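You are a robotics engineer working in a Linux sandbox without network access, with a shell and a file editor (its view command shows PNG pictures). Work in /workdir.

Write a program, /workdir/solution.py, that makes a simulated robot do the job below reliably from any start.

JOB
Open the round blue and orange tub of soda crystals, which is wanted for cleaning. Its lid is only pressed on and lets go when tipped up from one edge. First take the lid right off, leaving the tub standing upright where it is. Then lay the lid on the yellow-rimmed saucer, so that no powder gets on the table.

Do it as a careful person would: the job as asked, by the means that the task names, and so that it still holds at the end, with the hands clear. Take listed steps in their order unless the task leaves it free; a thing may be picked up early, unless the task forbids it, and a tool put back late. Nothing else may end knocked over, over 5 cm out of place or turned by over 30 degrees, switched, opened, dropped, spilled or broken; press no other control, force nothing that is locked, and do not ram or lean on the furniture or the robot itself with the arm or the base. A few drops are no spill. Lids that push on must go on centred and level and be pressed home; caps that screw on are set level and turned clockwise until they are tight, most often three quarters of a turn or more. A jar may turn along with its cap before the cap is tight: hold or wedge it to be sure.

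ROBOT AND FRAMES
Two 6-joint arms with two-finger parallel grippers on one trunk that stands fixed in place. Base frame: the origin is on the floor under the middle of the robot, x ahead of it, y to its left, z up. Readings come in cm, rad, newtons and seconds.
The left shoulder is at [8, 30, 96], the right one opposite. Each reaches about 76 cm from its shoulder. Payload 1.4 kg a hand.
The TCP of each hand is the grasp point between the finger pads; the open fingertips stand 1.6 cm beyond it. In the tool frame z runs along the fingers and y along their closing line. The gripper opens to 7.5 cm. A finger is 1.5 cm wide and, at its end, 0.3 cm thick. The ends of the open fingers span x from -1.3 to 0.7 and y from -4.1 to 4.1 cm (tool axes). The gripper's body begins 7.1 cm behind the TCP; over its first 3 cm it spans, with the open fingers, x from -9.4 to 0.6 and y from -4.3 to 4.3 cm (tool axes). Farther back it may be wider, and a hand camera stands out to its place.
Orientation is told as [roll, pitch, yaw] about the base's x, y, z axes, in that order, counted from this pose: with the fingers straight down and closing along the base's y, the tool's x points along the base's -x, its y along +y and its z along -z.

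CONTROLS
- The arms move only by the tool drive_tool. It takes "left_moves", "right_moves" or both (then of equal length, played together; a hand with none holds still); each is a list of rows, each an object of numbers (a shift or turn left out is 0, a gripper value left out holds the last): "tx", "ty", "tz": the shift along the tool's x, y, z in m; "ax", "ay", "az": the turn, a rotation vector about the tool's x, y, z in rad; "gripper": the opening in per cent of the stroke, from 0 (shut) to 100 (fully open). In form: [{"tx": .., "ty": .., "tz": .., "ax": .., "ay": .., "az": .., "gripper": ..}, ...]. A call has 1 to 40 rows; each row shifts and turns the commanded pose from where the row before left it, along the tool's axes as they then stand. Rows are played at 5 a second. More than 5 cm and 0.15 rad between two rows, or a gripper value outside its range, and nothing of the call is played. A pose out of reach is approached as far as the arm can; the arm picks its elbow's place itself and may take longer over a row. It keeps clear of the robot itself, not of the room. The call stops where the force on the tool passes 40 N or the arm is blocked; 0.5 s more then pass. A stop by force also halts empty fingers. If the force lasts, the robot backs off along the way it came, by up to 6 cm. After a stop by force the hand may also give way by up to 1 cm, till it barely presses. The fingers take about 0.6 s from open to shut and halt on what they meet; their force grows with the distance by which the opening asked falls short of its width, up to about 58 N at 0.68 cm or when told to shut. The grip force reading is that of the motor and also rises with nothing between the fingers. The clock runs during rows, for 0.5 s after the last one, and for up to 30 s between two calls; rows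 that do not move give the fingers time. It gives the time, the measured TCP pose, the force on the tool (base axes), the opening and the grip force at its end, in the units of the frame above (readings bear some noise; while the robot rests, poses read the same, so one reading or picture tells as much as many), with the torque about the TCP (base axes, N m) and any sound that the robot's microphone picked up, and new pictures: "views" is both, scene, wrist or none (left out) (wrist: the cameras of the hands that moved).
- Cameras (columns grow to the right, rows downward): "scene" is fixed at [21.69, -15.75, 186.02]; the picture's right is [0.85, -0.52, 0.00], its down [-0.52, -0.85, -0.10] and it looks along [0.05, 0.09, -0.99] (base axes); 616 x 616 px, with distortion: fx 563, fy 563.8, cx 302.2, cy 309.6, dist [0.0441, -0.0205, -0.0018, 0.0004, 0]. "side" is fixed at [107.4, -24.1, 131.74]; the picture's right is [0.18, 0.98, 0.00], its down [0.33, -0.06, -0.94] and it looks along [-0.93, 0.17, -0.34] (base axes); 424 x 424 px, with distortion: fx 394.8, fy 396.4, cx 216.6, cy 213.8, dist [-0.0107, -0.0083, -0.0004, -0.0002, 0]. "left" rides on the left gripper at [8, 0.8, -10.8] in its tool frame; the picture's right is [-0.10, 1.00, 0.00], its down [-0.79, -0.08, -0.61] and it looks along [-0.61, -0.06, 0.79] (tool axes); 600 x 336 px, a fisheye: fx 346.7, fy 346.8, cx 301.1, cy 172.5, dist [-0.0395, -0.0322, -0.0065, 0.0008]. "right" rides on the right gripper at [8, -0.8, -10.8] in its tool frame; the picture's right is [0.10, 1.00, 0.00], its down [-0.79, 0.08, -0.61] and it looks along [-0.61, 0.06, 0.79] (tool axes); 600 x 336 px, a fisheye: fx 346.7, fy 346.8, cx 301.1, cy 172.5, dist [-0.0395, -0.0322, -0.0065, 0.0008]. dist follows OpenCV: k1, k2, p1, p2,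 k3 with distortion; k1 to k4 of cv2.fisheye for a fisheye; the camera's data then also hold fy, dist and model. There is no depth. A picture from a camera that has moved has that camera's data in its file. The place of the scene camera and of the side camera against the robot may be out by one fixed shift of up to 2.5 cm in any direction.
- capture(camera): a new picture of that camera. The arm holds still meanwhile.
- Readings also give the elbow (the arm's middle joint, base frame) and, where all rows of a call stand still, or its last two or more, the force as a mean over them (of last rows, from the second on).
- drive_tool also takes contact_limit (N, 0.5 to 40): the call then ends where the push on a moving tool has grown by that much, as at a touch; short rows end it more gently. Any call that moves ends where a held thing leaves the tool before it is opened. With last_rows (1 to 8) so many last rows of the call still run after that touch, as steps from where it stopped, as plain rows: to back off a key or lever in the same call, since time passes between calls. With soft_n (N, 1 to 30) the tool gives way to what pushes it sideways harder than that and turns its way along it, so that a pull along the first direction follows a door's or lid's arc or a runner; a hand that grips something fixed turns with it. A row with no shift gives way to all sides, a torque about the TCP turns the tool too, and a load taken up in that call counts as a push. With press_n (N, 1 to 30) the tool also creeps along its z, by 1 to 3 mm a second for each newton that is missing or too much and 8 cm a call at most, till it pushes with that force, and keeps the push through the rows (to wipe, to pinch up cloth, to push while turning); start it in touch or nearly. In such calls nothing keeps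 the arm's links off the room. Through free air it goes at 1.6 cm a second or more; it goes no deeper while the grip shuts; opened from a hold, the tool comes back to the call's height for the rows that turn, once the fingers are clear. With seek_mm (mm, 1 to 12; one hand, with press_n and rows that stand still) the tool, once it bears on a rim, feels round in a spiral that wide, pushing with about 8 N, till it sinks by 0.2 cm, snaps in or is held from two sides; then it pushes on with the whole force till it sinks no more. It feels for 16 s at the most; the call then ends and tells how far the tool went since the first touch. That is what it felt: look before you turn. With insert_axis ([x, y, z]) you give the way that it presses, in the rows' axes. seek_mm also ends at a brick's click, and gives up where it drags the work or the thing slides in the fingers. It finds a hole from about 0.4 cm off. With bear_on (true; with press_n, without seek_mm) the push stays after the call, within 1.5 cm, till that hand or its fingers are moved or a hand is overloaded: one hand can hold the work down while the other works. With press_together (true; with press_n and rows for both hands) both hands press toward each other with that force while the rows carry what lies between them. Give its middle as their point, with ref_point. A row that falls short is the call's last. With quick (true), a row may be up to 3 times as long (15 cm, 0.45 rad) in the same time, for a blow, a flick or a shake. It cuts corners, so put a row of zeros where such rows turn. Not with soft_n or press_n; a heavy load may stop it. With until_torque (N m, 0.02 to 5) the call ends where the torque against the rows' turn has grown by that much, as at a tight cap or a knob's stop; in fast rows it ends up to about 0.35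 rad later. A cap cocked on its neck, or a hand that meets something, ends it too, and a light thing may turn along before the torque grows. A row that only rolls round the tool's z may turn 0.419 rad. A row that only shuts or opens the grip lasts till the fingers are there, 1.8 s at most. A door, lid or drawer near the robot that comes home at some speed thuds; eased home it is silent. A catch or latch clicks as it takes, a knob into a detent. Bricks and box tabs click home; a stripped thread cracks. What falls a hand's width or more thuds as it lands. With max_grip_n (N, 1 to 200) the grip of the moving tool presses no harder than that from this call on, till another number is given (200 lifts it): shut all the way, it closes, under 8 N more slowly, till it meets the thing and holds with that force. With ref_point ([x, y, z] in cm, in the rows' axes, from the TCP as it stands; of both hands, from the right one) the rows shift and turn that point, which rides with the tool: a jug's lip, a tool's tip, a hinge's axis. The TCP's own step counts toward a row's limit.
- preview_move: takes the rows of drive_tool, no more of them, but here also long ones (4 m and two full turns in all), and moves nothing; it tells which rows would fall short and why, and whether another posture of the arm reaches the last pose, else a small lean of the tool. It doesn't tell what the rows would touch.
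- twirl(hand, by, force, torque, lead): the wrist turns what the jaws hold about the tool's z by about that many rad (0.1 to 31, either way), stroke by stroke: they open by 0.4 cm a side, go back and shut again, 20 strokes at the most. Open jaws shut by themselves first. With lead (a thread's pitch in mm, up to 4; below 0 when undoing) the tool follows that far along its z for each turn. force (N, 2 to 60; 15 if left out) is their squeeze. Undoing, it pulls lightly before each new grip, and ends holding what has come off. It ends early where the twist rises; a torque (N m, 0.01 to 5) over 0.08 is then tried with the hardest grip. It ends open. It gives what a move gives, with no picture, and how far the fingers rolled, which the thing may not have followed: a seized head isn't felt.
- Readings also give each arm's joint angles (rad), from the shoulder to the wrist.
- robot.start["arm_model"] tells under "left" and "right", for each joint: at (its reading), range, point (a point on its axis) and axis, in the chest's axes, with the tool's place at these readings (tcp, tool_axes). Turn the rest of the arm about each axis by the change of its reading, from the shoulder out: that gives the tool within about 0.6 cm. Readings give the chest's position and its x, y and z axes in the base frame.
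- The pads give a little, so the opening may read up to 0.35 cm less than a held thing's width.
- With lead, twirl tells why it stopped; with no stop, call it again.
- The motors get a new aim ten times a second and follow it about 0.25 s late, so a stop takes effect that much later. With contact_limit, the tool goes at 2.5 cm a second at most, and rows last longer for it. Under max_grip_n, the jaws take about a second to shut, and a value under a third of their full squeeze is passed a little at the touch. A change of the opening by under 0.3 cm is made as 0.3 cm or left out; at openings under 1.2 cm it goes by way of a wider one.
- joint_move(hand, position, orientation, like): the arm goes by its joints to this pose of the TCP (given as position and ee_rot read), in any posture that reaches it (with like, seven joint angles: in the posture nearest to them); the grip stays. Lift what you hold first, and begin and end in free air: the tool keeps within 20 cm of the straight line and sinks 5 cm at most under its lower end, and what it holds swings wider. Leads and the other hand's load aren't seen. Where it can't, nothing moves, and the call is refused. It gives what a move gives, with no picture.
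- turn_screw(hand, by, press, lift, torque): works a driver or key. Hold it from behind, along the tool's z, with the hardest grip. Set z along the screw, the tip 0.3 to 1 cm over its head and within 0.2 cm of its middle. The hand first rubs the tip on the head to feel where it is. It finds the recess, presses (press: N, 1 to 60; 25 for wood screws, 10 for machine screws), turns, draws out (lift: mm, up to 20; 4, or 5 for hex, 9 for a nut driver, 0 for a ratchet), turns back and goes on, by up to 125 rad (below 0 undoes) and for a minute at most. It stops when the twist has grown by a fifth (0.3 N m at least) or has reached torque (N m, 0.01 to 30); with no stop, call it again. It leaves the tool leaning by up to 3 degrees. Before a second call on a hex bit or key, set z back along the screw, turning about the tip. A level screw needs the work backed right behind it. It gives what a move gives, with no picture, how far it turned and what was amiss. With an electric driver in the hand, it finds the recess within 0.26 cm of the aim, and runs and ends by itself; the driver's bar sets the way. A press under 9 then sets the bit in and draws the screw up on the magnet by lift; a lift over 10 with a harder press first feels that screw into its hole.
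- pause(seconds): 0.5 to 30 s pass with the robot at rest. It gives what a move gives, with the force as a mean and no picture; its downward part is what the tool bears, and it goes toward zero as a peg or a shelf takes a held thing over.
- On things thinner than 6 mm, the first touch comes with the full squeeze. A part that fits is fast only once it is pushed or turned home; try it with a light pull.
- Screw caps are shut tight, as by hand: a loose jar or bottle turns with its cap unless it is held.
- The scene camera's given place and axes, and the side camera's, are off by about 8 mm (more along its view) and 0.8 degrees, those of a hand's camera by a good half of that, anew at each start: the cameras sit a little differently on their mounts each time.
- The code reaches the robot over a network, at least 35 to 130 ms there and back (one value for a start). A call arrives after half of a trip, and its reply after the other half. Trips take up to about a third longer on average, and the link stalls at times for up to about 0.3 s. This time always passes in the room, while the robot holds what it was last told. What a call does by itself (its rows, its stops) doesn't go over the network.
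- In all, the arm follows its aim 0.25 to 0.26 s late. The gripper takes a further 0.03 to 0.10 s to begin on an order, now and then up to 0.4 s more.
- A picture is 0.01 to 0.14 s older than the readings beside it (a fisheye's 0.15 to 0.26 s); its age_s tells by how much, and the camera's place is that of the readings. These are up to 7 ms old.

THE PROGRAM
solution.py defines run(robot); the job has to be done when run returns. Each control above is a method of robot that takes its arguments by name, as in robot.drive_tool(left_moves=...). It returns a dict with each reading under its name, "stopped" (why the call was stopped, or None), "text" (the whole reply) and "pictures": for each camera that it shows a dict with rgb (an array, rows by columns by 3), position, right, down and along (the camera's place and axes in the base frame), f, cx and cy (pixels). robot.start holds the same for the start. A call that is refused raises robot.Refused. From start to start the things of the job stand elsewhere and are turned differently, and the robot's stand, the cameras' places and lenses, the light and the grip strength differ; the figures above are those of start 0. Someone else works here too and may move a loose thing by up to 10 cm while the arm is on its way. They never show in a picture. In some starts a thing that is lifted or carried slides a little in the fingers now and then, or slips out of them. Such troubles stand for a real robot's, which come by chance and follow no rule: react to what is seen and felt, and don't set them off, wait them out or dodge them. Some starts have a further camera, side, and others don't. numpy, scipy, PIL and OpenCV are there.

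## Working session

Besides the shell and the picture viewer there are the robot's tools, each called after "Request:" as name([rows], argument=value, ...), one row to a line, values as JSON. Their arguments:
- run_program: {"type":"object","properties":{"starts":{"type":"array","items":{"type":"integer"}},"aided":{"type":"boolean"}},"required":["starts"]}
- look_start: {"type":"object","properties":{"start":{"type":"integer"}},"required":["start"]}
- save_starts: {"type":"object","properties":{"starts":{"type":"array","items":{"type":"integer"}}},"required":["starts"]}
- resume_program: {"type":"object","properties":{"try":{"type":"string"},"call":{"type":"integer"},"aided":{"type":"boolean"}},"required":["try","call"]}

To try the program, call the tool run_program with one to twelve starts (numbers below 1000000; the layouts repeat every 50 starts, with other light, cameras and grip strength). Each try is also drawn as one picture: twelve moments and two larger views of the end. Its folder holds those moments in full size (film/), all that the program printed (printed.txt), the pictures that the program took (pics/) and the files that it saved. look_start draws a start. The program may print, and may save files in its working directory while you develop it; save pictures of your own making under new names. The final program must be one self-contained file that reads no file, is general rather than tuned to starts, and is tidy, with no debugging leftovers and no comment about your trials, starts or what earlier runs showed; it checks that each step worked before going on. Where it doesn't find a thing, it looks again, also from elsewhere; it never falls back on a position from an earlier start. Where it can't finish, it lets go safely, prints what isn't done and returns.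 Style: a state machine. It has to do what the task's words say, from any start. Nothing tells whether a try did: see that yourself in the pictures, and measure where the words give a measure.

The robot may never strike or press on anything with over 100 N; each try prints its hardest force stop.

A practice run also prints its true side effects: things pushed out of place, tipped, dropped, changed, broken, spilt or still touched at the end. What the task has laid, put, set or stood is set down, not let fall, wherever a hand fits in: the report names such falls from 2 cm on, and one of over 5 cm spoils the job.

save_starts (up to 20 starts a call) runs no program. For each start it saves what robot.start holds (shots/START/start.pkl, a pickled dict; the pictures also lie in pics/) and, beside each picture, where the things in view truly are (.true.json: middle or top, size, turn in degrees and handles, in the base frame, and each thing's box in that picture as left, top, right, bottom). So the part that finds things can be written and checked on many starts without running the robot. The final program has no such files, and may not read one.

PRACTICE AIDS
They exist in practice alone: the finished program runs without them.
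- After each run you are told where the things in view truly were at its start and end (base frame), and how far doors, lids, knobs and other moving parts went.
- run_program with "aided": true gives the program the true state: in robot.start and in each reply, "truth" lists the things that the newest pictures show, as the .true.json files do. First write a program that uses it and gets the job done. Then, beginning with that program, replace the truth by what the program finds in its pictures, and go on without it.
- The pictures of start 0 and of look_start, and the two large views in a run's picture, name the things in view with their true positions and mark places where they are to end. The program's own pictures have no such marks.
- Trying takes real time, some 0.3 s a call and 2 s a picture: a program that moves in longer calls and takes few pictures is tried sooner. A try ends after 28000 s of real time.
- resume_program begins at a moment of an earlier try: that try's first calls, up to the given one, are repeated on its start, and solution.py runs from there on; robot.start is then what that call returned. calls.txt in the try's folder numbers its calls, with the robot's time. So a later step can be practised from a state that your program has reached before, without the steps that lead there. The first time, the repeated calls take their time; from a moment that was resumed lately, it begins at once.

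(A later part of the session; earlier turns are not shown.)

```bash
cd /workdir; ls; ls src dev; cat mk.sh; wc -l src/*
```

```text
__pycache__
dev
mk.sh
mont.py
pics
pl.sh
runs
sheet.py
shots
show.py
solution.py
src
start0
tab.py
v
dev:
dbg.py
dv.py
e1.py
e2.py
e3.py
e4.py
e5.py
e6.py
e7.py
e8.py
e9.py
lib.py
t1.py
t10.py
t11.py
t12.py
t13.py
t14.py
t15.py
t16.py
t17.py
t18.py
t19.py
t2.py
t3.py
t4.py
t5.py
t6.py
t7.py
t8.py
t9.py
vis.py
x1.py

src:
a_head.py
b_vis.py
c_kin.py
d_plan.py
e_job.py
#!/bin/sh
# mk.sh [extra files]: build solution.py; no extras = the final form
cd /workdir && cat src/a_head.py src/b_vis.py src/c_kin.py src/d_plan.py src/e_job.py "$@" > solution.py && python3 -m py_compile solution.py && wc -l solution.py
   88 src/a_head.py
  269 src/b_vis.py
  222 src/c_kin.py
  155 src/d_plan.py
  190 src/e_job.py
  924 total
```

```bash
cd /workdir; cat src/a_head.py src/b_vis.py
```

```text
"""Open the tub of soda crystals and lay its lid on the saucer.

The tub is wider than a gripper opens, and a hand on the lid only holds the lid shut. So
both hands clamp the tub's wall between their fingertips, and one of them opens its jaws
under the lid's skirt: the lower finger stays on the wall while the upper one tips the lid
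up. One hand then pinches the rim of the loose lid, carries it over and lays it down.

Lengths are in cm, angles in rad, forces in N.
"""
from dataclasses import dataclass

import cv2
import numpy as np
from scipy.ndimage import map_coordinates
from scipy.optimize import least_squares
from scipy.spatial.transform import Rotation

# The things. Heights on the tub count from the top of its lid.
LID_RADIUS, LID_HEIGHT, PRINT_RADIUS, PRINT_DEPTH = 5.9, 0.88, 4.95, 0.14
TUB_HEIGHT, TUB_TOP_RADIUS, TUB_FOOT_RADIUS = 11.1, 5.53, 4.99
LABEL_TOP, LABEL_BOTTOM = 1.47, 10.77
SAUCER_RADIUS, SAUCER_HEIGHT = 7.0, 1.9

# The robot.
HANDS = ("left", "right")
JOINTS = [0, 1, 3, 4, 5, 6]
STIFFNESS = np.array([80.0, 80.0, 80.0, 15.0, 15.0, 15.0])  # N m / rad
FRICTION_LAG = np.array([3, 10, 6, 6, 4, 3]) / 1000  # how far a moving joint trails its aim
STROKE = 7.5
TIP = np.array([-0.15, 0.0, 1.55])  # middle of the fingers' ends, tool axes
TIP_HALF_WIDTH = 0.6
# A finger's outline in the hand camera's view, tool axes, y counted from its pad.
FINGER = np.array([[0.6, 2.24, -5.0], [0.6, 1.55, -3.3], [0.6, 0.76, -1.5], [0.6, 0.26, 1.1],
                   [0.47, 0.15, 1.53], [0.47, 0.0, 1.53], [-0.79, 0.0, 1.3], [-2.55, 0.0, -1.0],
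                   [-3.78, 0.0, -3.0]])
# Balls (tool axes, radius) that stand for the gripper's body, its camera and its motor.
HULL = np.array([[x, y, z, 0.3] for x in (0.4, -9.2) for y in (-4, 4) for z in (-7.3, -10)]
                + [[8, 0, -10.8, 2.4], [-4.4, 0, -13, 3], [-4.4, 0, -18, 3], [*TIP, 1]])
FINGERS_DOWN = np.diag([-1.0, 1.0, -1.0])
UP = np.array([0.0, 0.0, 1.0])


# ---------------------------------------------------------------- geometry

def unit(v):
    v = np.asarray(v, float)
    return v / np.linalg.norm(v, axis=-1, keepdims=True)


def turn(vector):
    return cv2.Rodrigues(np.asarray(vector, float))[0]


def turn_vector(matrix):
    return Rotation.from_matrix(matrix).as_rotvec()


def heading(azimuth):
    return np.array([np.cos(azimuth), np.sin(azimuth), 0.0])


def azimuth_of(v):
    return np.arctan2(v[1], v[0])


def flat_distance(a, b):
    return float(np.hypot(a[0] - b[0], a[1] - b[1]))


def spokes(normal, count):
    """Unit vectors all round the given normal."""
    a = unit(np.cross([0.0, 1.0, 0.0], normal))
    t = np.linspace(0, 2 * np.pi, count, endpoint=False)
    return np.outer(np.cos(t), a) + np.outer(np.sin(t), np.cross(normal, a))


def side_grip(azimuth, dip, side):
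    """Tool axes with the fingers one above the other, dipping below the horizontal."""
    z = heading(azimuth) * np.cos(dip) - UP * np.sin(dip)
    y = side * unit(UP - z * z[2])
    return np.column_stack([np.cross(y, z), y, z])


def wall_radius(depth):
    """The tub's radius this far under the top of its lid."""
    return np.interp(depth, [0.4, TUB_HEIGHT], [TUB_TOP_RADIUS, TUB_FOOT_RADIUS])


# ---------------------------------------------------------------- seeing

class Picture:
    """A picture with its camera model; `hidden` marks pixels covered by the own fingers."""

    def __init__(self, data):
        self.rgb = np.asarray(data["rgb"], np.float32)
        self.position = np.array(data["position"], float)
        self.axes = np.array([data["right"], data["down"], data["along"]], float)
        self.focal = np.array([data["f"], data.get("fy", data["f"])])
        self.centre = np.array([data["cx"], data["cy"]])
        self.dist = np.r_[data.get("dist", []), np.zeros(5)]
        self.fisheye = data.get("model") == "fisheye"
        self.hidden = np.zeros(self.rgb.shape[:2], np.uint8)
        self.channels = {}

    def project(self, points):
        x, y, z = np.moveaxis((np.asarray(points) - self.position) @ self.axes.T, -1, 0)
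        d = self.dist
        if self.fisheye:
            r = np.hypot(x, y) + 1e-9
            t = np.minimum(np.arctan2(r, z), 1.2)
            k = t * np.polyval([d[3], d[2], d[1], d[0], 1.0], t * t) / r
            u, v = x * k, y * k
        else:
            x, y = (np.clip(a / np.maximum(z, 1e-3), -1.2, 1.2) for a in (x, y))
            r2 = x * x + y * y
            k = np.polyval([d[4], d[1], d[0], 1.0], r2)
            u = x * k + 2 * d[2] * x * y + d[3] * (r2 + 2 * x * x)
            v = y * k + d[2] * (r2 + 2 * y * y) + 2 * d[3] * x * y
        return np.stack([u, v], -1) * self.focal + self.centre

    def shows(self, pixels):
        height, width = self.hidden.shape
        inside = np.all((pixels > 2) & (pixels < [width - 3, height - 3]), axis=-1)
        return inside & (sample(self.hidden, pixels, 0) == 0)

    def channel(self, weights):
        if weights not in self.channels:
            self.channels[weights] = cv2.GaussianBlur(self.rgb @ np.float32(weights), (0, 0), 0.7)
        return self.channels[weights]

    def hide(self, points):
        hull = cv2.convexHull(np.int32(self.project(points)))
        cv2.fillConvexPoly(self.hidden, hull, 1)
        cv2.polylines(self.hidden, [hull], True, 1, 7)


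YELLOW, RED, GREEN, REDDISH = (0, 1, -1), (1, 0, 0), (0, 1, 0), (1.5, -1, -0.5)


def sample(image, pixels, order=1):
    return map_coordinates(image, [pixels[..., 1], pixels[..., 0]], order=order, mode="nearest")


@dataclass
class Disc:
    """A bright disc with a yellowish rim, as it appears on a level plane."""
    centre: np.ndarray
    radius: float
    score: float
    band: float  # how far the rim's colour reaches inward: high on the lid, nil on the saucer
    eye: np.ndarray

    def placed(self, radius):
        """Where its middle is if it really has this radius."""
        return self.eye + (self.centre - self.eye) * radius / self.radius


def find_discs(picture, height, cell=0.25):
    """The discs in a picture, best first, from a plan view of the plane at this height."""
    xs, ys = np.arange(15, 105, cell), np.arange(-60, 60, cell)
    grid = np.stack(np.meshgrid(xs, ys, [height]), -1)[:, :, 0]
    pixels = picture.project(grid)
    seen = picture.shows(pixels).astype(np.float32)
    green, yellow = (sample(picture.channel(c), pixels) for c in (GREEN, YELLOW))
    darkest = sample(cv2.GaussianBlur(picture.rgb.min(2), (0, 0), 1.5), pixels)
    white = np.percentile(darkest[seen > 0], 99.7) if seen.any() else 255.0
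    bright = np.clip((darkest - 0.72 * white) / (0.18 * white + 1), 0, 1) * seen
    gy, gx = np.gradient(green)
    soft = seen / (np.hypot(gx, gy) + 3)
    ridge = np.clip((yellow - cv2.GaussianBlur(yellow, (0, 0), 4)) / 8, -1, 1) * seen
    size = int(8.5 / cell)
    ox, oy = np.meshgrid(*[np.arange(-size, size + 1) * cell] * 2)
    rho = np.hypot(ox, oy) + 1e-6

    def spread(image, kernel, total):
        return cv2.filter2D(np.float32(image), -1, np.float32(kernel / total.sum()),
                            borderType=cv2.BORDER_CONSTANT)

    radii = np.arange(5.0, 8.0, 0.125)
    middle = spread(bright, rho < 3.8, rho < 3.8)
    scores = []
    for radius in radii:
        ring, rim = (np.exp(-((rho - r) / cell) ** 2) for r in (radius, radius - 0.25))
        edge = -spread(gx * soft, ring * ox / rho, ring) - spread(gy * soft, ring * oy / rho, ring)
        scores.append((edge + 0.6 * spread(ridge, rim, rim)) * (0.3 + 0.7 * middle))
    scores = np.array(scores)
    best, discs = scores.max(0), []
    while best.max() > 0.42 and len(discs) < 4:
        row, col = np.unravel_index(best.argmax(), best.shape)
        centre, radius = grid[row, col], radii[scores[:, row, col].argmax()]
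        rings = centre + spokes(UP, 48) * radius * np.array([0.4, 0.6, 0.89, 0.92])[:, None, None]
        tint = np.median(sample(picture.channel(YELLOW), picture.project(rings)), axis=1)
        discs.append(Disc(centre, radius, best.max(), tint[2:].mean() - tint[:2].mean(),
                          picture.position))
        best[np.linalg.norm(grid - centre, axis=-1) < 8] = 0
    return discs


@dataclass
class Fit:
    """A round thing: the middle of its top, its axis, and how much of its outline was found."""
    top: np.ndarray
    normal: np.ndarray
    found: int
    share: float


def circle_edge(centre, radius, normal, keep, inward, colour):
    """An outline: points, tangents, the way to the side with more of `colour`, and the colour."""
    rays = spokes(normal, len(keep))
    inner = inward[0] * -rays + inward[1] * normal
    return centre + radius * rays, np.cross(normal, rays), inner, keep, colour


def upright_edges(eye, top, normal, depths, radii, colour, sign):
    """The two sides of a standing round body as seen from `eye`."""
    away = eye - top - normal * ((eye - top) @ normal)
    cosine = np.clip(radii / np.linalg.norm(away), 0, 0.99)[:, None]
    across = np.cross(normal, unit(away))
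    edges = []
    for side in (1, -1):
        rays = cosine * unit(away) + side * np.sqrt(1 - cosine ** 2) * across
        points = top - np.outer(depths, normal) + radii[:, None] * rays
        edges.append((points, np.tile(normal, (len(depths), 1)), -sign * rays,
                      np.ones(len(depths), bool), colour))
    return edges


def lid_outline(eye, top, normal):
    facing, above = spokes(normal, 90) @ (eye - top), (eye - top) @ normal
    near, far = facing > LID_RADIUS + 1, facing < LID_RADIUS - 1
    upper = far & (above > 1.2) | near & (above < 0.2)
    depths = np.linspace(0.2, 0.7, 4)
    return [circle_edge(top - LID_HEIGHT * normal, LID_RADIUS, normal, near, (0, 1), YELLOW),
            circle_edge(top, LID_RADIUS, normal, upper, (0, -1), YELLOW),
            circle_edge(top - PRINT_DEPTH * normal, PRINT_RADIUS, normal, np.full(90, above > 4),
                        (-1, 0), YELLOW),
            *upright_edges(eye, top, normal, depths, np.full(4, LID_RADIUS), YELLOW, 1)]


def body_outline(eye, top, normal):
    facing, above = spokes(normal, 90) @ (eye - top), (eye - top) @ normal
    near = facing > LID_RADIUS + 1.5
    depths = np.linspace(2.2 + 0.08 * max(above, 0), 9.8, 22)
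    return [circle_edge(top - LABEL_TOP * normal, wall_radius(LABEL_TOP), normal,
                        near & (above < 0.45 * facing - 3), (0, 1), RED),
            circle_edge(top - LABEL_BOTTOM * normal, wall_radius(LABEL_BOTTOM), normal, near,
                        (0, -1), RED),
            *upright_edges(eye, top, normal, depths, wall_radius(depths), REDDISH, -1)]


def tub_outline(eye, top, normal):
    return lid_outline(eye, top, normal) + body_outline(eye, top, normal)


def saucer_outline(eye, top, normal):
    return [circle_edge(top, SAUCER_RADIUS, normal, np.ones(90, bool), (1, 0), GREEN)]


def contrast(picture, outline, top, normal, shifts):
    """How well the picture's colours agree with an outline, for each of its shifts."""
    total, count = 0.0, 0
    for points, _, inward, keep, colour in outline(picture.position, top, normal):
        points, inward = points[keep][::2] + shifts[:, None], 0.35 * inward[keep][::2]
        inner, outer = picture.project(points + inward), picture.project(points - inward)
        step = sample(picture.channel(colour), inner, 0) - sample(picture.channel(colour), outer, 0)
        total += (np.tanh(step / 40) * (picture.shows(inner) & picture.shows(outer))).sum(1)
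        count += len(inward)
    return total / max(count, 1)


def search(picture, outline, top, normal, span):
    """The place within `span` of a guess where an outline suits the picture best."""
    along = unit(top - picture.position)
    across = np.arange(-span, span + 0.01, 0.4)
    grid = np.stack(np.meshgrid(across, across, across[1::3]), -1).reshape(-1, 3)
    shifts = grid @ np.vstack([spokes(along, 4)[:2], along])
    shifts = shifts[np.abs(shifts[:, 2]) < 4.5]
    return top + shifts[contrast(picture, outline, top, normal, shifts).argmax()]


def fit_outline(picture, outline, top, normal=UP, reach=(14, 8, 4, 3), slack=1.0, lean=0.06):
    """Pull a model's outline on to the picture's edges, searching `reach` pixels per round."""
    tilts = spokes(normal, 4)[:2]
    state = np.r_[top, 0.0, 0.0]

    def edges(x):
        return outline(picture.position, x[:3], unit(normal + x[3:] @ tilts))

    for span in reach:
        steps = np.arange(-span - 1.5, span + 1.51, 0.5)
        normals, hits, usable, visible = [], [], [], 0
        for points, tangents, inward, keep, colour in edges(state):
            pixels = picture.project(points)
            along = unit(picture.project(points + 0.02 * tangents) - pixels + 1e-9)
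            out = along[:, ::-1] * [1, -1]
            inner = picture.project(points + 0.02 * inward) - pixels
            out *= np.where((out * inner).sum(1) > 0, -1, 1)[:, None]
            profile = sample(picture.channel(colour), pixels[:, None] + out[:, None] * steps[:, None])
            drop, offsets = profile[:, :-4] - profile[:, 4:], steps[2:-2]
            at = (drop * (1 - 0.4 * np.abs(offsets) / span))[:, 1:-1].argmax(1) + 1
            before, peak, after = (drop[np.arange(len(at)), at + k] for k in (-1, 0, 1))
            fine = np.clip(0.25 * (before - after) / np.minimum(before - 2 * peak + after, -1e-6),
                           -0.5, 0.5)
            hit = pixels + out * (offsets[at] + fine)[:, None]
            keep = keep & picture.shows(pixels)
            visible += keep.sum()
            normals.append(out)
            hits.append(hit)
            usable.append(keep & picture.shows(hit) & (peak > 10))
        usable = np.concatenate(usable)
        if usable.sum() < 15:
            return Fit(state[:3], normal, 0, 0.0)
        normals, hits = np.vstack(normals)[usable], np.vstack(hits)[usable]

        def misfit(x):
            points = np.vstack([edge[0] for edge in edges(x)])[usable]
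            return np.r_[((picture.project(points) - hits) * normals).sum(1),
                         (x[:3] - top) / slack, x[3:] / lean]

        result = least_squares(misfit, state, loss="cauchy", f_scale=max(0.7, span / 4),
                               x_scale=[1, 1, 1, 0.1, 0.1], max_nfev=12)
        state = result.x
    found = int((np.abs(result.fun[:-5]) < 1.5).sum())
    return Fit(state[:3], unit(normal + state[3:] @ tilts), found, found / visible)


def lid_rise(picture, body):
    """How far the skirt on the camera's side stands above its seat on this tub; nan if unseen."""
    rays = spokes(body.normal, 120)
    rays = rays[rays @ (picture.position - body.top) > LID_RADIUS + 3]
    rises = np.arange(-0.4, 3.0, 0.04)
    skirt = body.top + LID_RADIUS * rays[:, None] + np.outer(rises - LID_HEIGHT, body.normal)
    pixels = picture.project(skirt)
    yellow, seen = sample(picture.channel(YELLOW), pixels), picture.shows(pixels)
    step = (yellow[:, 4:] - yellow[:, :-4]) * np.minimum.accumulate(seen, axis=1)[:, 4:]
    sharp = step.max(1) > max(12, 0.4 * step.max())
    lowest = (step * np.exp(-rises[2:-2])).argmax(1)
    return np.median(rises[2:-2][lowest[sharp]]) if sharp.sum() > 4 else np.nan


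def finger_match(picture, position, axes, width, shifts):
    """How well the fingers' outline lies on edges if the camera is shifted so (tool axes)."""
    steps = np.diff(FINGER, axis=0)
    counts = np.ceil(np.linalg.norm(steps, axis=1) * 1.5 + 1).astype(int)
    points = np.vstack([a + np.outer((np.arange(n) + 0.5) / n, step)
                        for a, step, n in zip(FINGER, steps, counts)]) + [0, width / 2, 0]
    points, tangents = (np.vstack([v, v * [1, -1, 1]]) @ axes.T
                        for v in (points, np.repeat(unit(steps), counts, axis=0)))
    points = points + position
    along = unit(picture.project(points + 0.02 * tangents) - picture.project(points))
    pixels = picture.project(points - (shifts @ axes.T)[:, None])
    edge = 0.0
    for colour in (RED, GREEN):
        gy, gx = np.gradient(cv2.GaussianBlur(np.sqrt(picture.channel(colour)), (0, 0), 0.8))
        edge += np.abs(sample(gx, pixels) * along[:, 1] - sample(gy, pixels) * along[:, 0])
    return (edge / (edge + 0.6)).mean(1)
```

```bash
cd /workdir; cat src/c_kin.py
```

```text
# ---------------------------------------------------------------- the arms

class Kinematics:
    """A swivel, three parallel pitch joints, and a wrist whose yaw and roll axes meet."""

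    STRAIGHT = np.array([0, 0, np.pi / 2, 0, np.pi / 2, 0])

    def __init__(self, start, hand):
        model, chest = start["arm_model"][hand], np.array(start["chest axes"])
        self.at = np.array(model["at"])[JOINTS]
        self.low, self.high = np.array(model["range"])[JOINTS].T
        self.axis = unit(np.array(model["axis"])[JOINTS] @ chest)
        self.point = start["chest position"] + np.array(model["point"])[JOINTS] @ chest
        self.tcp = start["chest position"] + np.array(model["tcp"]) @ chest
        self.tool = Rotation.from_matrix((np.array(model["tool_axes"]) @ chest).T).as_matrix()

        position, self.level, points, axes = self.chain(self.STRAIGHT)
        wrist = points[4] + axes[4] * (axes[4] @ (points[5] - points[4]))
        self.wrist = self.level.T @ (wrist - position)
        self.signs = np.sign([axes[0, 2], axes[1, 1], axes[2, 1], axes[3, 1], axes[4, 2], axes[5, 0]])
        self.links = np.diff(np.vstack([points[:4], wrist]), axis=0) @ [1j, 0, 1]

    def chain(self, q):
        """The tool's position and axes, and a point and the axis of each joint."""
        rotation, shift, points, axes = np.eye(3), np.zeros(3), [], []
        for point, axis, angle in zip(self.point, self.axis, q - self.at):
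            points.append(rotation @ point + shift)
            axes.append(rotation @ axis)
            rotation = rotation @ turn(axis * angle)
            shift = points[-1] - rotation @ point
        return rotation @ self.tcp + shift, rotation @ self.tool, np.array(points), np.array(axes)

    def pose(self, q):
        return self.chain(q)[:2]

    def solve(self, position, axes):
        """The joint angles for a pose, elbow up and whatever their limits; None if too far."""
        reach = position + axes @ self.wrist - self.point[0]
        swivel = azimuth_of(reach)
        pitch, yaw, roll = Rotation.from_matrix(
            turn(-swivel * UP) @ axes @ self.level.T).as_euler("YZX")
        foot, upper, fore, hand = self.links
        goal = reach[2] + 1j * np.hypot(*reach[:2]) - foot - hand * np.exp(1j * pitch)
        cosine = (abs(goal) ** 2 - abs(upper) ** 2 - abs(fore) ** 2) / (2 * abs(upper * fore))
        if abs(cosine) > 1:
            return None
        elbow = np.arccos(cosine) - np.angle(fore / upper)
        shoulder = np.angle(goal / (upper + fore * np.exp(1j * elbow)))
        angles = [swivel, shoulder, elbow, pitch - shoulder - elbow, yaw, roll]
        return self.STRAIGHT + self.signs * angles

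    def margin(self, q):
        """How far the joints are from their limits, a stretched elbow and a locked wrist."""
        if q is None:
            return -1.0
        return min(*(q - self.low), *(self.high - q), q[2] - 0.4, np.sin(q[4]) - 0.2)

    def give(self, q, force):
        """By how much the soft joints must be aimed beyond q for the tips to push so."""
        position, tool, points, axes = self.chain(q)
        return np.cross(axes, position + tool @ TIP - points) @ force / 100 / STIFFNESS

    def balls(self, q):
        """Centres and radii of balls that stand for the hand and the forearm."""
        position, tool, points, _ = self.chain(q)
        forearm = np.linspace(points[3], points[2], 4)
        return np.vstack([position + HULL[:, :3] @ tool.T, forearm]), np.r_[HULL[:, 3], [3.3] * 4]

    def lowest(self, q):
        centres, radii = self.balls(q)
        return (centres[:, 2] - radii).min()


class Setback(Exception):
    """A step did not work out."""


class Arm:
    """One arm: its readings, its aim, and what its camera has told about its errors."""

    def __init__(self, robot, hand):
        self.robot, self.hand = robot, hand
        self.kin = Kinematics(robot.start, hand)
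        self.read(robot.start)
        self.aim = self.q
        self.lean = np.eye(3)  # turns true directions into those of the readings
        self.mount = np.zeros(3)  # the camera's true place against its given one, tool axes
        self.finger_views = []
        self.calibrate(Picture(robot.start["pictures"][hand]))

    def read(self, reply):
        self.position = np.array(reply[f"{self.hand}_position"])
        self.axes = Rotation.from_euler("xyz", reply[f"{self.hand}_ee_rot"]).as_matrix() @ FINGERS_DOWN
        self.tip = self.position + self.axes @ TIP
        self.q = np.array(reply[f"{self.hand}_joint angles"])[JOINTS]
        self.width = reply[f"{self.hand}_width"]

    def calibrate(self, picture):
        """Place the camera on its mount by where it sees the open fingers."""
        self.finger_views.append((picture, self.position, self.axes, self.width))
        self.mount = np.zeros(3)
        for step, count in ((0.08, 19), (0.025, 4)):
            line = np.arange(-count, count + 1) * step
            grid = np.stack(np.meshgrid(line, line, line[1::2]), -1).reshape(-1, 3)
            shifts = self.mount + grid @ picture.axes @ self.axes
            self.mount = shifts[sum(finger_match(*v, shifts) for v in self.finger_views).argmax()]

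    def picture(self):
        data = self.robot.capture(camera=self.hand)["pictures"][self.hand]
        if self.width > STROKE - 0.5 and len(self.finger_views) < 2:
            self.calibrate(Picture(data))
        picture = Picture(data)
        picture.position += self.axes @ self.mount
        finger = np.vstack([FINGER, [[0.8, 2.4, -7], [-9, 0, -7]]]) + [0, self.width / 2, 0]
        body = np.array([[x, y, z] for x in (1.5, -9) for y in (-6, 6) for z in (-6.6, -9)])
        for part in (finger, finger * [1, -1, 1], body):
            picture.hide(self.position + part @ self.axes.T)
        return picture

    def apparent(self, point):
        return self.tip + self.lean @ (point - self.tip)

    def actual(self, point):
        return self.tip + self.lean.T @ (point - self.tip)

    def angles(self, tip, axes):
        """The joint readings at which the fingertips are at `tip` and the tool truly has `axes`."""
        axes = self.lean @ axes
        q = self.kin.solve(tip - axes @ TIP, axes)
        if q is None or np.any(q < self.kin.low - 0.05) or np.any(q > self.kin.high + 0.05):
            raise Setback(f"the {self.hand} arm does not reach")
        return q

    def straight(self, tip, axes):
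        """Aims that take the fingertips along a line, leading each joint by its friction."""
        here = self.lean.T @ self.axes
        swing = turn_vector(axes @ here.T)
        parts = np.linspace(0, 1, int(np.linalg.norm(tip - self.tip) / 2) + 2)
        line = np.array([self.angles(self.tip + f * (tip - self.tip), turn(f * swing) @ here)
                         for f in parts])
        steps, lead = np.diff(line, axis=0), self.aim - self.q
        ways = np.clip(steps / 0.002, -1, 1)
        leads = ways * np.clip(np.sign(steps) * lead, FRICTION_LAG, 2 * FRICTION_LAG)
        return list(line[1:] + self.q - line[0] + leads)

    def shifted(self, shift):
        """The aim for moving the hand a little while it keeps pushing as it does."""
        axes = self.lean.T @ self.axes
        return self.aim + self.angles(self.tip + shift, axes) - self.angles(self.tip, axes)

    def overhead(self, goal, floor):
        """Aims that lead to `goal` with the whole hand above `floor` on the way."""
        path, start = [self.aim], self.kin.pose(self.aim)
        for rise in np.arange(1.5, floor - self.kin.lowest(self.aim) + 1.5, 1.5):
            q = self.kin.solve(start[0] + rise * UP, start[1])
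            if q is None or np.any(q < self.kin.low + 0.03) or np.any(q > self.kin.high - 0.03):
                break
            path.append(q)
        for q in np.linspace(path[-1], goal, 14)[:-1]:
            while self.kin.lowest(q) < floor and q[1] > self.kin.low[1] + 0.1:
                q[1] -= 0.01
            path.append(q)
        return path + [goal]

    def course(self, path, pace):
        """A path cut fine, and how many rows it takes to get to each of its points."""
        path = np.clip([self.aim, *path], self.kin.low + 0.01, self.kin.high - 0.01)
        fine = np.vstack([self.aim, *(np.linspace(a, b, 4)[1:] for a, b in zip(path, path[1:]))])
        poses = [self.kin.pose(q) for q in fine]
        steps = [max(np.linalg.norm(b[0] - a[0]) / pace,
                     np.linalg.norm(turn_vector(b[1] @ a[1].T)) / 0.11, 1e-6)
                 for a, b in zip(poses, poses[1:])]
        return fine, np.r_[0, np.cumsum(steps)]

    def rows(self, aims, width):
        poses, rows = [self.kin.pose(q) for q in (self.aim, *aims)], []
        for (a, axes), (b, then) in zip(poses, poses[1:]):
            step = np.r_[axes.T @ (b - a) / 100, turn_vector(axes.T @ then)]
            rows.append(dict(zip(("tx", "ty", "tz", "ax", "ay", "az"), step.tolist())))
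            if width is not None:
                rows[-1]["gripper"] = float(np.clip(100 * width / STROKE, 0, 100))
        return rows


class Arms:
    """Both arms, driven alone or together along paths of joint angles."""

    def __init__(self, robot):
        self.robot = robot
        self.both = [Arm(robot, hand) for hand in HANDS]

    def drive(self, paths, widths=None, pace=3.5, rest=1, **options):
        courses = {arm: arm.course(path, pace) for arm, path in paths.items()}
        count = max(int(np.ceil(rows[-1])) for _, rows in courses.values())
        parts = np.r_[np.linspace(0, 1, max(count, 1) + 1)[1:], [1] * rest]
        for chunk in np.array_split(parts, (len(parts) + 39) // 40):
            moves = {}
            for arm, (fine, rows) in courses.items():
                aims = np.column_stack([np.interp(chunk * rows[-1], rows, joint) for joint in fine.T])
                moves[f"{arm.hand}_moves"] = arm.rows(aims, (widths or {}).get(arm))
                arm.aim = aims[-1]
            reply = self.robot.drive_tool(**moves, **options)
            for arm in self.both:
                arm.read(reply)
                if reply["stopped"]:
                    arm.aim = arm.q
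            if reply["stopped"]:
                raise Setback(reply["stopped"])

    def settle(self, poses, tolerance=0.2, **options):
        """Bring the fingertips to their poses, making up for sag and friction."""
        for _ in range(4):
            self.drive({arm: arm.straight(*pose) for arm, pose in poses.items()}, **options)
            poses = {arm: pose for arm, pose in poses.items()
                     if np.linalg.norm((arm.tip - pose[0]) * [0.6, 0.6, 1]) > tolerance}
            if not poses:
                return

    def grip(self, arm, width, **options):
        self.drive({arm: []}, {arm: width}, **options)
```

```bash
cd /workdir; cat src/d_plan.py src/e_job.py
```

```text
# ---------------------------------------------------------------- planning

SQUEEZE = 20.0
PRY_DEPTH, PRY_WIDTH, PRY_LEAN = 2.7, 1.3, np.radians(6.5)
PINCH_DEPTH, PINCH_WIDTH = 0.4, 2.8
LAY_DIP = np.radians(18)
STANDOFF = 2.5
PARKED = np.array([0.0, -0.15, 1.65, 1.0, np.pi / 2, 0.0])


@dataclass
class Approach:
    """How a hand comes at the tub: the way it pushes, its axes, and how far under the lid's top."""
    arm: Arm
    inward: np.ndarray
    axes: np.ndarray
    depth: float

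    def pose(self, top, gap=0.0, rise=0.0):
        corner = self.axes[:, 0] * TIP_HALF_WIDTH * np.clip(8 * self.inward @ self.axes[:, 0], -1, 1)
        touch = top - (wall_radius(self.depth) + gap) * self.inward + (rise - self.depth) * UP
        return touch - corner, self.axes

    def lookout(self, top):
        """A pose above all things from which the hand's camera has the whole tub in view."""
        ahead, aside = (unit(self.axes[:, k] * [1, 1, 0]) for k in (2, 0))
        return top - 10.5 * ahead + 2 * aside + (9.5 + 17 * min(self.axes[2, 2], 0.1)) * UP, self.axes


@dataclass
class Layout:
    """The top of the tub's lid, the middle of the saucer's rim, and other things near by."""
    tub: np.ndarray
    saucer: np.ndarray
    others: list

    def clearance(self, centres, radii):
        """The least room between these balls and the table, the things and the robot's trunk."""
        table = self.tub[2] - TUB_HEIGHT
        rooms = [centres[:, 2] - table, np.maximum(centres[:, 0] - 15, centres[:, 2] - 103)]
        things = [(self.tub, LID_RADIUS, TUB_HEIGHT), (self.saucer, SAUCER_RADIUS + 2, SAUCER_HEIGHT),
                  *((other, 7.0, 5.5) for other in self.others)]
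        for middle, radius, height in things:
            outside = np.linalg.norm(centres[:, :2] - middle[:2], axis=1) - radius
            rooms.append(np.maximum(outside, centres[:, 2] - table - height))
        return (np.array(rooms) - radii).min()


def hardship(arm, layout, poses, force=None):
    """How badly the poses suit an arm, the first being that of its work; inf if they can't be had."""
    kin, cost = arm.kin, 0.0
    for index, (tip, axes) in enumerate(poses):
        q = kin.solve(tip - axes @ TIP, axes)
        margin = kin.margin(q)
        if margin < 0:
            return np.inf
        if index == 0:
            centres, radii = kin.balls(q)
            body = np.linalg.norm(centres - tip, axis=1) > 1
            room = layout.clearance(centres[body], radii[body])
            if room < 0.5:
                return np.inf
            cost += 0.5 * max(2.5 - room, 0)
            if force is not None:
                give = kin.give(q, force)
                margin = min(margin, kin.margin(q + give) + 0.1)
                cost += 25 * max(np.abs(give).max() - 0.14, 0)
        cost += 20 * max(0.3 - margin, 0) ** 2
    return cost


def pry_grips(azimuth):
    """Tool axes, and their drawbacks, with which only the lower finger meets the wall."""
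    inward = heading(azimuth)
    for slant in np.radians(np.arange(-40, 41, 10)):
        for sway in np.radians([0, 8, 16] if slant else [0]):
            y = unit(UP - inward * np.tan(PRY_LEAN) + np.cross(UP, inward) * np.tan(sway) * np.sign(slant))
            z = heading(azimuth + slant)
            z = unit(z - UP * (z @ y) / y[2])
            for side in (1, -1):
                yield np.column_stack([np.cross(side * y, z), side * y, z]), slant ** 2 + 2 * sway


def brace_grips(azimuth):
    for slant in np.radians(np.arange(-50, 51, 12.5)):
        for dip in np.radians([12, 22, 32]):
            for side in (1, -1):
                yield side_grip(azimuth + slant, dip, side), 0.6 * slant ** 2 + abs(dip - 0.38)


def best_approach(arm, layout, azimuth, grips, force):
    best = np.inf, None
    for axes, cost in grips(azimuth):
        approach = Approach(arm, heading(azimuth), axes, PRY_DEPTH)
        if cost < best[0]:
            poses = (approach.pose(layout.tub), approach.pose(layout.tub, STANDOFF),
                     approach.lookout(layout.tub))
            cost += hardship(arm, layout, poses, force * approach.inward)
        if cost < best[0]:
            best = cost, approach
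    return best


def plan_clamp(arms, layout, force):
    """The prying and the bracing hand's approaches, from opposite sides of the tub."""
    best = np.inf, None, None
    for azimuth in np.radians(np.arange(-155, -24, 7.5)):
        sides = list(zip(arms, (azimuth, azimuth + np.pi)))
        for (prier, way), (bracer, counter) in (sides, sides[::-1]):
            cost, pry = best_approach(prier, layout, way, pry_grips, force)
            cost += 0.5 * (heading(way) @ unit(layout.saucer - layout.tub) > 0.3)
            if cost < best[0]:
                extra, brace = best_approach(bracer, layout, counter, brace_grips, force)
                if cost + extra < best[0]:
                    best = cost + extra, pry, brace
    if best[1] is None:
        raise Setback("the hands cannot get at the tub from two sides")
    return best


def laying_pose(saucer, axes, lid_offset, rise=0.0):
    """Where the fingertips are when the lid they hold hangs over the saucer's middle."""
    return saucer - axes @ lid_offset + rise * UP, axes


def plan_lay(arm, layout, side, lid_offset):
    best = np.inf, None
    for azimuth in np.radians(np.arange(-120, 121, 10)):
        axes = side_grip(azimuth, LAY_DIP, side)
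        poses = [laying_pose(layout.saucer, axes, lid_offset, rise) for rise in (1.0, 15.0)]
        cost = hardship(arm, layout, [*poses, (poses[0][0] - 5 * axes[:, 2], axes)])
        facing = heading(azimuth) @ unit(layout.saucer - layout.tub)
        cost += max(facing, 0) * max(34 - flat_distance(layout.saucer, layout.tub), 0) / 8
        if cost < best[0]:
            best = cost, axes
    return best


def plan_pinch(arms, layout):
    """The approach of the hand that is to take the lid by its rim and carry it."""
    best = np.inf, None
    for arm in arms:
        for side in (1, -1):
            laying, _ = plan_lay(arm, layout, side, np.array([0, 0, TUB_TOP_RADIUS]))
            for azimuth in np.radians(np.arange(-120, 121, 7.5)):
                pinch = Approach(arm, heading(azimuth), side_grip(azimuth, 0.04, side), PINCH_DEPTH)
                poses = pinch.pose(layout.tub), pinch.pose(layout.tub, 3.5), pinch.lookout(layout.tub)
                cost = laying + hardship(arm, layout, poses)
                if cost < best[0]:
                    best = cost, pinch
    if best[1] is None:
        raise Setback("no hand can take the lid to the saucer")
    return best


# ---------------------------------------------------------------- the job

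class Job:
    """The state machine: each state is a method that returns the next one."""

    def __init__(self, robot):
        self.robot = robot
        self.arms = Arms(robot)
        self.layout = None
        self.tops = {}  # the lid's top as each arm finds it in its own readings
        self.squeeze = 8

    @property
    def floor(self):
        return self.layout.tub[2] + 2.5

    def locate(self, arm, outline, guess, span=0.0):
        """Where a level thing is in the arm's readings; also learns how these lean."""
        picture, top, normal = arm.picture(), arm.apparent(guess), arm.lean @ UP
        fit = None if span > 3 else fit_outline(picture, outline, top, normal)
        if fit is None or fit.share < 0.6:
            top = search(picture, lid_outline if outline is tub_outline else outline, top, normal, span)
            fit = fit_outline(picture, outline, top, normal)
        if fit.found < 30 or fit.share < 0.5:
            return None
        arm.lean = turn(np.cross(UP, fit.normal))
        return arm.actual(fit.top)

    def travel(self, poses, widths=None):
        self.arms.drive({arm: arm.overhead(arm.angles(*pose), self.floor)
                         for arm, pose in poses.items()}, widths)

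    def come_beside(self, approaches, widths):
        """From above, bring the fingertips beside the tub and correct them by sight."""
        if any(a.arm.tip[2] > self.layout.tub[2] + 1 for a in approaches):
            self.travel({a.arm: a.pose(self.tops[a.arm], STANDOFF, 10.5) for a in approaches}, widths)
            self.arms.drive({a.arm: a.arm.straight(*a.pose(self.tops[a.arm], STANDOFF, 0.5))
                             for a in approaches}, pace=2.0)
        for a in approaches:
            for _ in range(3):
                top = self.locate(a.arm, tub_outline, self.tops[a.arm], 2.0)
                if top is None:
                    raise Setback("the tub is not where it was")
                change, self.tops[a.arm] = np.linalg.norm(top - self.tops[a.arm]), top
                self.arms.settle({a.arm: a.pose(top, STANDOFF - 0.7)}, 0.4)
                if change < 0.5:
                    break

    def survey(self):
        discs = [d for d in find_discs(Picture(self.robot.start["pictures"]["scene"]), 95.0)
                 if d.score > 0.65]
        lid, saucer = sorted(discs[:2], key=lambda d: -d.band)
        tub = lid.placed(LID_RADIUS)
        rim = tub[2] - TUB_HEIGHT + SAUCER_HEIGHT
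        saucer = saucer.eye + (saucer.centre - saucer.eye) * (rim - saucer.eye[2]) / (95.0 - saucer.eye[2])
        self.layout = Layout(tub, saucer, [])
        return self.sight_tub

    def sight_tub(self):
        _, self.pry_way, self.brace_way = plan_clamp(self.arms.both, self.layout, SQUEEZE)
        ways = self.pry_way, self.brace_way
        self.travel({a.arm: a.lookout(self.layout.tub) for a in ways}, {a.arm: STROKE for a in ways})
        for a in ways:
            self.tops[a.arm] = self.locate(a.arm, tub_outline, self.layout.tub, 7.0)
            if self.tops[a.arm] is None:
                raise Setback("the tub is not in view")
        tub = np.mean([self.tops[a.arm] for a in ways], axis=0)
        moved, self.layout.tub = np.linalg.norm((tub - self.layout.tub) * [1, 1, 3]), tub
        return self.sight_tub if moved > 3 else self.clamp

    def clamp(self):
        ways = self.pry_way, self.brace_way
        self.come_beside(ways, {self.pry_way.arm: PRY_WIDTH, self.brace_way.arm: 0.4})
        self.arms.settle({a.arm: a.pose(self.tops[a.arm], 0.8) for a in ways}, pace=1.0)
        self.arms.drive({a.arm: a.arm.straight(*a.pose(self.tops[a.arm], -0.1)) for a in ways}, pace=0.4)
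        self.unloaded = {a.arm: a.arm.aim for a in ways}
        self.touches = [a.arm.tip for a in ways]
        for force in np.linspace(0, self.squeeze, int(self.squeeze / 6) + 2)[1:]:
            line = unit(self.pry_way.inward * 2 * TUB_TOP_RADIUS + self.roll())
            self.arms.drive({a.arm: [self.unloaded[a.arm] + a.arm.kin.give(a.arm.q, sign * force * line)]
                             for a, sign in zip(ways, (1, -1))}, pace=1.0, rest=0)
            if np.linalg.norm(self.roll()) > 2.0:
                self.unclamp()
                raise Setback("the tub rolls between the fingers")
        return self.pry

    def roll(self):
        """How far the two hands have slid past each other since they touched the tub."""
        across = np.cross(UP, self.pry_way.inward)
        slid = self.brace_way.arm.tip - self.touches[1] - self.pry_way.arm.tip + self.touches[0]
        return across * (across @ slid)

    def lid_gap(self, way):
        """How far the lid's near edge stands above its seat."""
        arm = way.arm
        picture = arm.picture()
        tub = fit_outline(picture, tub_outline, arm.apparent(self.tops[arm]), arm.lean @ UP)
        body = fit_outline(picture, body_outline, tub.top, tub.normal, (6, 3), 0.3, 0.02)
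        return lid_rise(picture, body) if body.share > 0.6 else np.nan

    def pry(self):
        way, width = self.pry_way, PRY_WIDTH
        arm = way.arm
        for step in (0.8, 0.6, 0.6, 0.6):
            width += step
            rise = arm.axes[:, 1] * np.sign(arm.axes[2, 1]) * step / 2
            self.arms.drive({arm: [arm.shifted(rise)]}, {arm: width})
            gap = self.lid_gap(way)
            self.popped = gap > 0.1
            if gap > 0.3:
                break
        self.arms.drive({arm: [arm.shifted(UP * (PRY_WIDTH - width) / 2)]}, {arm: PRY_WIDTH})
        return self.unclamp

    def unclamp(self):
        ways = self.pry_way, self.brace_way
        self.arms.drive({a.arm: [self.unloaded[a.arm]] for a in ways}, pace=1.2, rest=0)
        self.arms.drive({a.arm: a.arm.straight(*a.pose(self.tops[a.arm], STANDOFF + 0.5)) for a in ways}, pace=1.0)
        if getattr(self, 'popped', False):
            return self.sight_lid
        self.squeeze += 5
        return self.clamp if self.squeeze < 29 else None

    def sight_lid(self):
        _, self.pinch_way = plan_pinch(self.arms.both, self.layout)
        way = self.pinch_way
        paths = {arm: arm.overhead(PARKED, self.floor) for arm in self.arms.both}
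        paths[way.arm] = way.arm.overhead(way.arm.angles(*way.lookout(self.layout.tub)), self.floor)
        self.arms.drive(paths)
        self.tops[way.arm] = self.locate(way.arm, tub_outline, self.layout.tub, 7.0)
        if self.tops[way.arm] is None:
            raise Setback("the tub is not in view")
        return self.pinch

    def pinch(self):
        way = self.pinch_way
        arm = way.arm
        self.come_beside([way], {arm: PINCH_WIDTH})
        self.arms.settle({arm: way.pose(self.tops[arm], 0.9)}, pace=1.0)
        self.arms.drive({arm: arm.straight(*way.pose(self.tops[arm], -0.4))}, pace=0.4)
        self.arms.grip(arm, 0.0, max_grip_n=30, rest=3)
        self.lid_offset = way.axes.T @ (way.inward * TUB_TOP_RADIUS)
        return self.lift

    def lift(self):
        arm = self.pinch_way.arm
        self.arms.drive({arm: arm.straight(arm.tip + 4 * UP, self.pinch_way.axes)}, pace=0.6)
        arm.picture()
        self.arms.settle({arm: (arm.tip + 2 * UP, self.pinch_way.axes)}, pace=0.6)
        arm.picture()
        return self.carry

    def carry(self):
        arm, layout = self.pinch_way.arm, self.layout
        _, axes = plan_lay(arm, layout, np.sign(self.pinch_way.axes[2, 1]), self.lid_offset)
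        goal = arm.angles(*laying_pose(layout.saucer, axes, self.lid_offset, 14.0))
        self.arms.drive({arm: arm.overhead(goal, layout.tub[2])}, pace=2.0)
        saucer = layout.saucer
        for rise, span in ((5.0, 7.0), (2.5, 2.0)):
            saucer = self.locate(arm, saucer_outline, saucer, span)
            if saucer is None:
                raise Setback("the saucer is not in view")
            self.arms.settle({arm: laying_pose(saucer, axes, self.lid_offset, rise)}, 0.4, pace=1.5)
        self.lay_pose = laying_pose(saucer, axes, self.lid_offset, 0.7)
        return self.lay

    def lay(self):
        arm = self.pinch_way.arm
        tip, axes = self.lay_pose
        self.arms.settle({arm: (tip, axes)}, pace=0.5)
        arm.picture()
        self.arms.grip(arm, 1.6)
        arm.picture()
        self.arms.drive({arm: arm.straight(tip - 3 * unit(axes[:, 2] * [1, 1, 0]), axes)}, pace=0.5)
        self.arms.drive({arm: arm.overhead(PARKED, self.floor)})
        return None


def run(robot):
    job = Job(robot)
    state = job.survey
    while state is not None:
        print(state.__name__)
        try:
            state = state()
        except Setback as setback:
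            print("Not done:", setback)
            return
```

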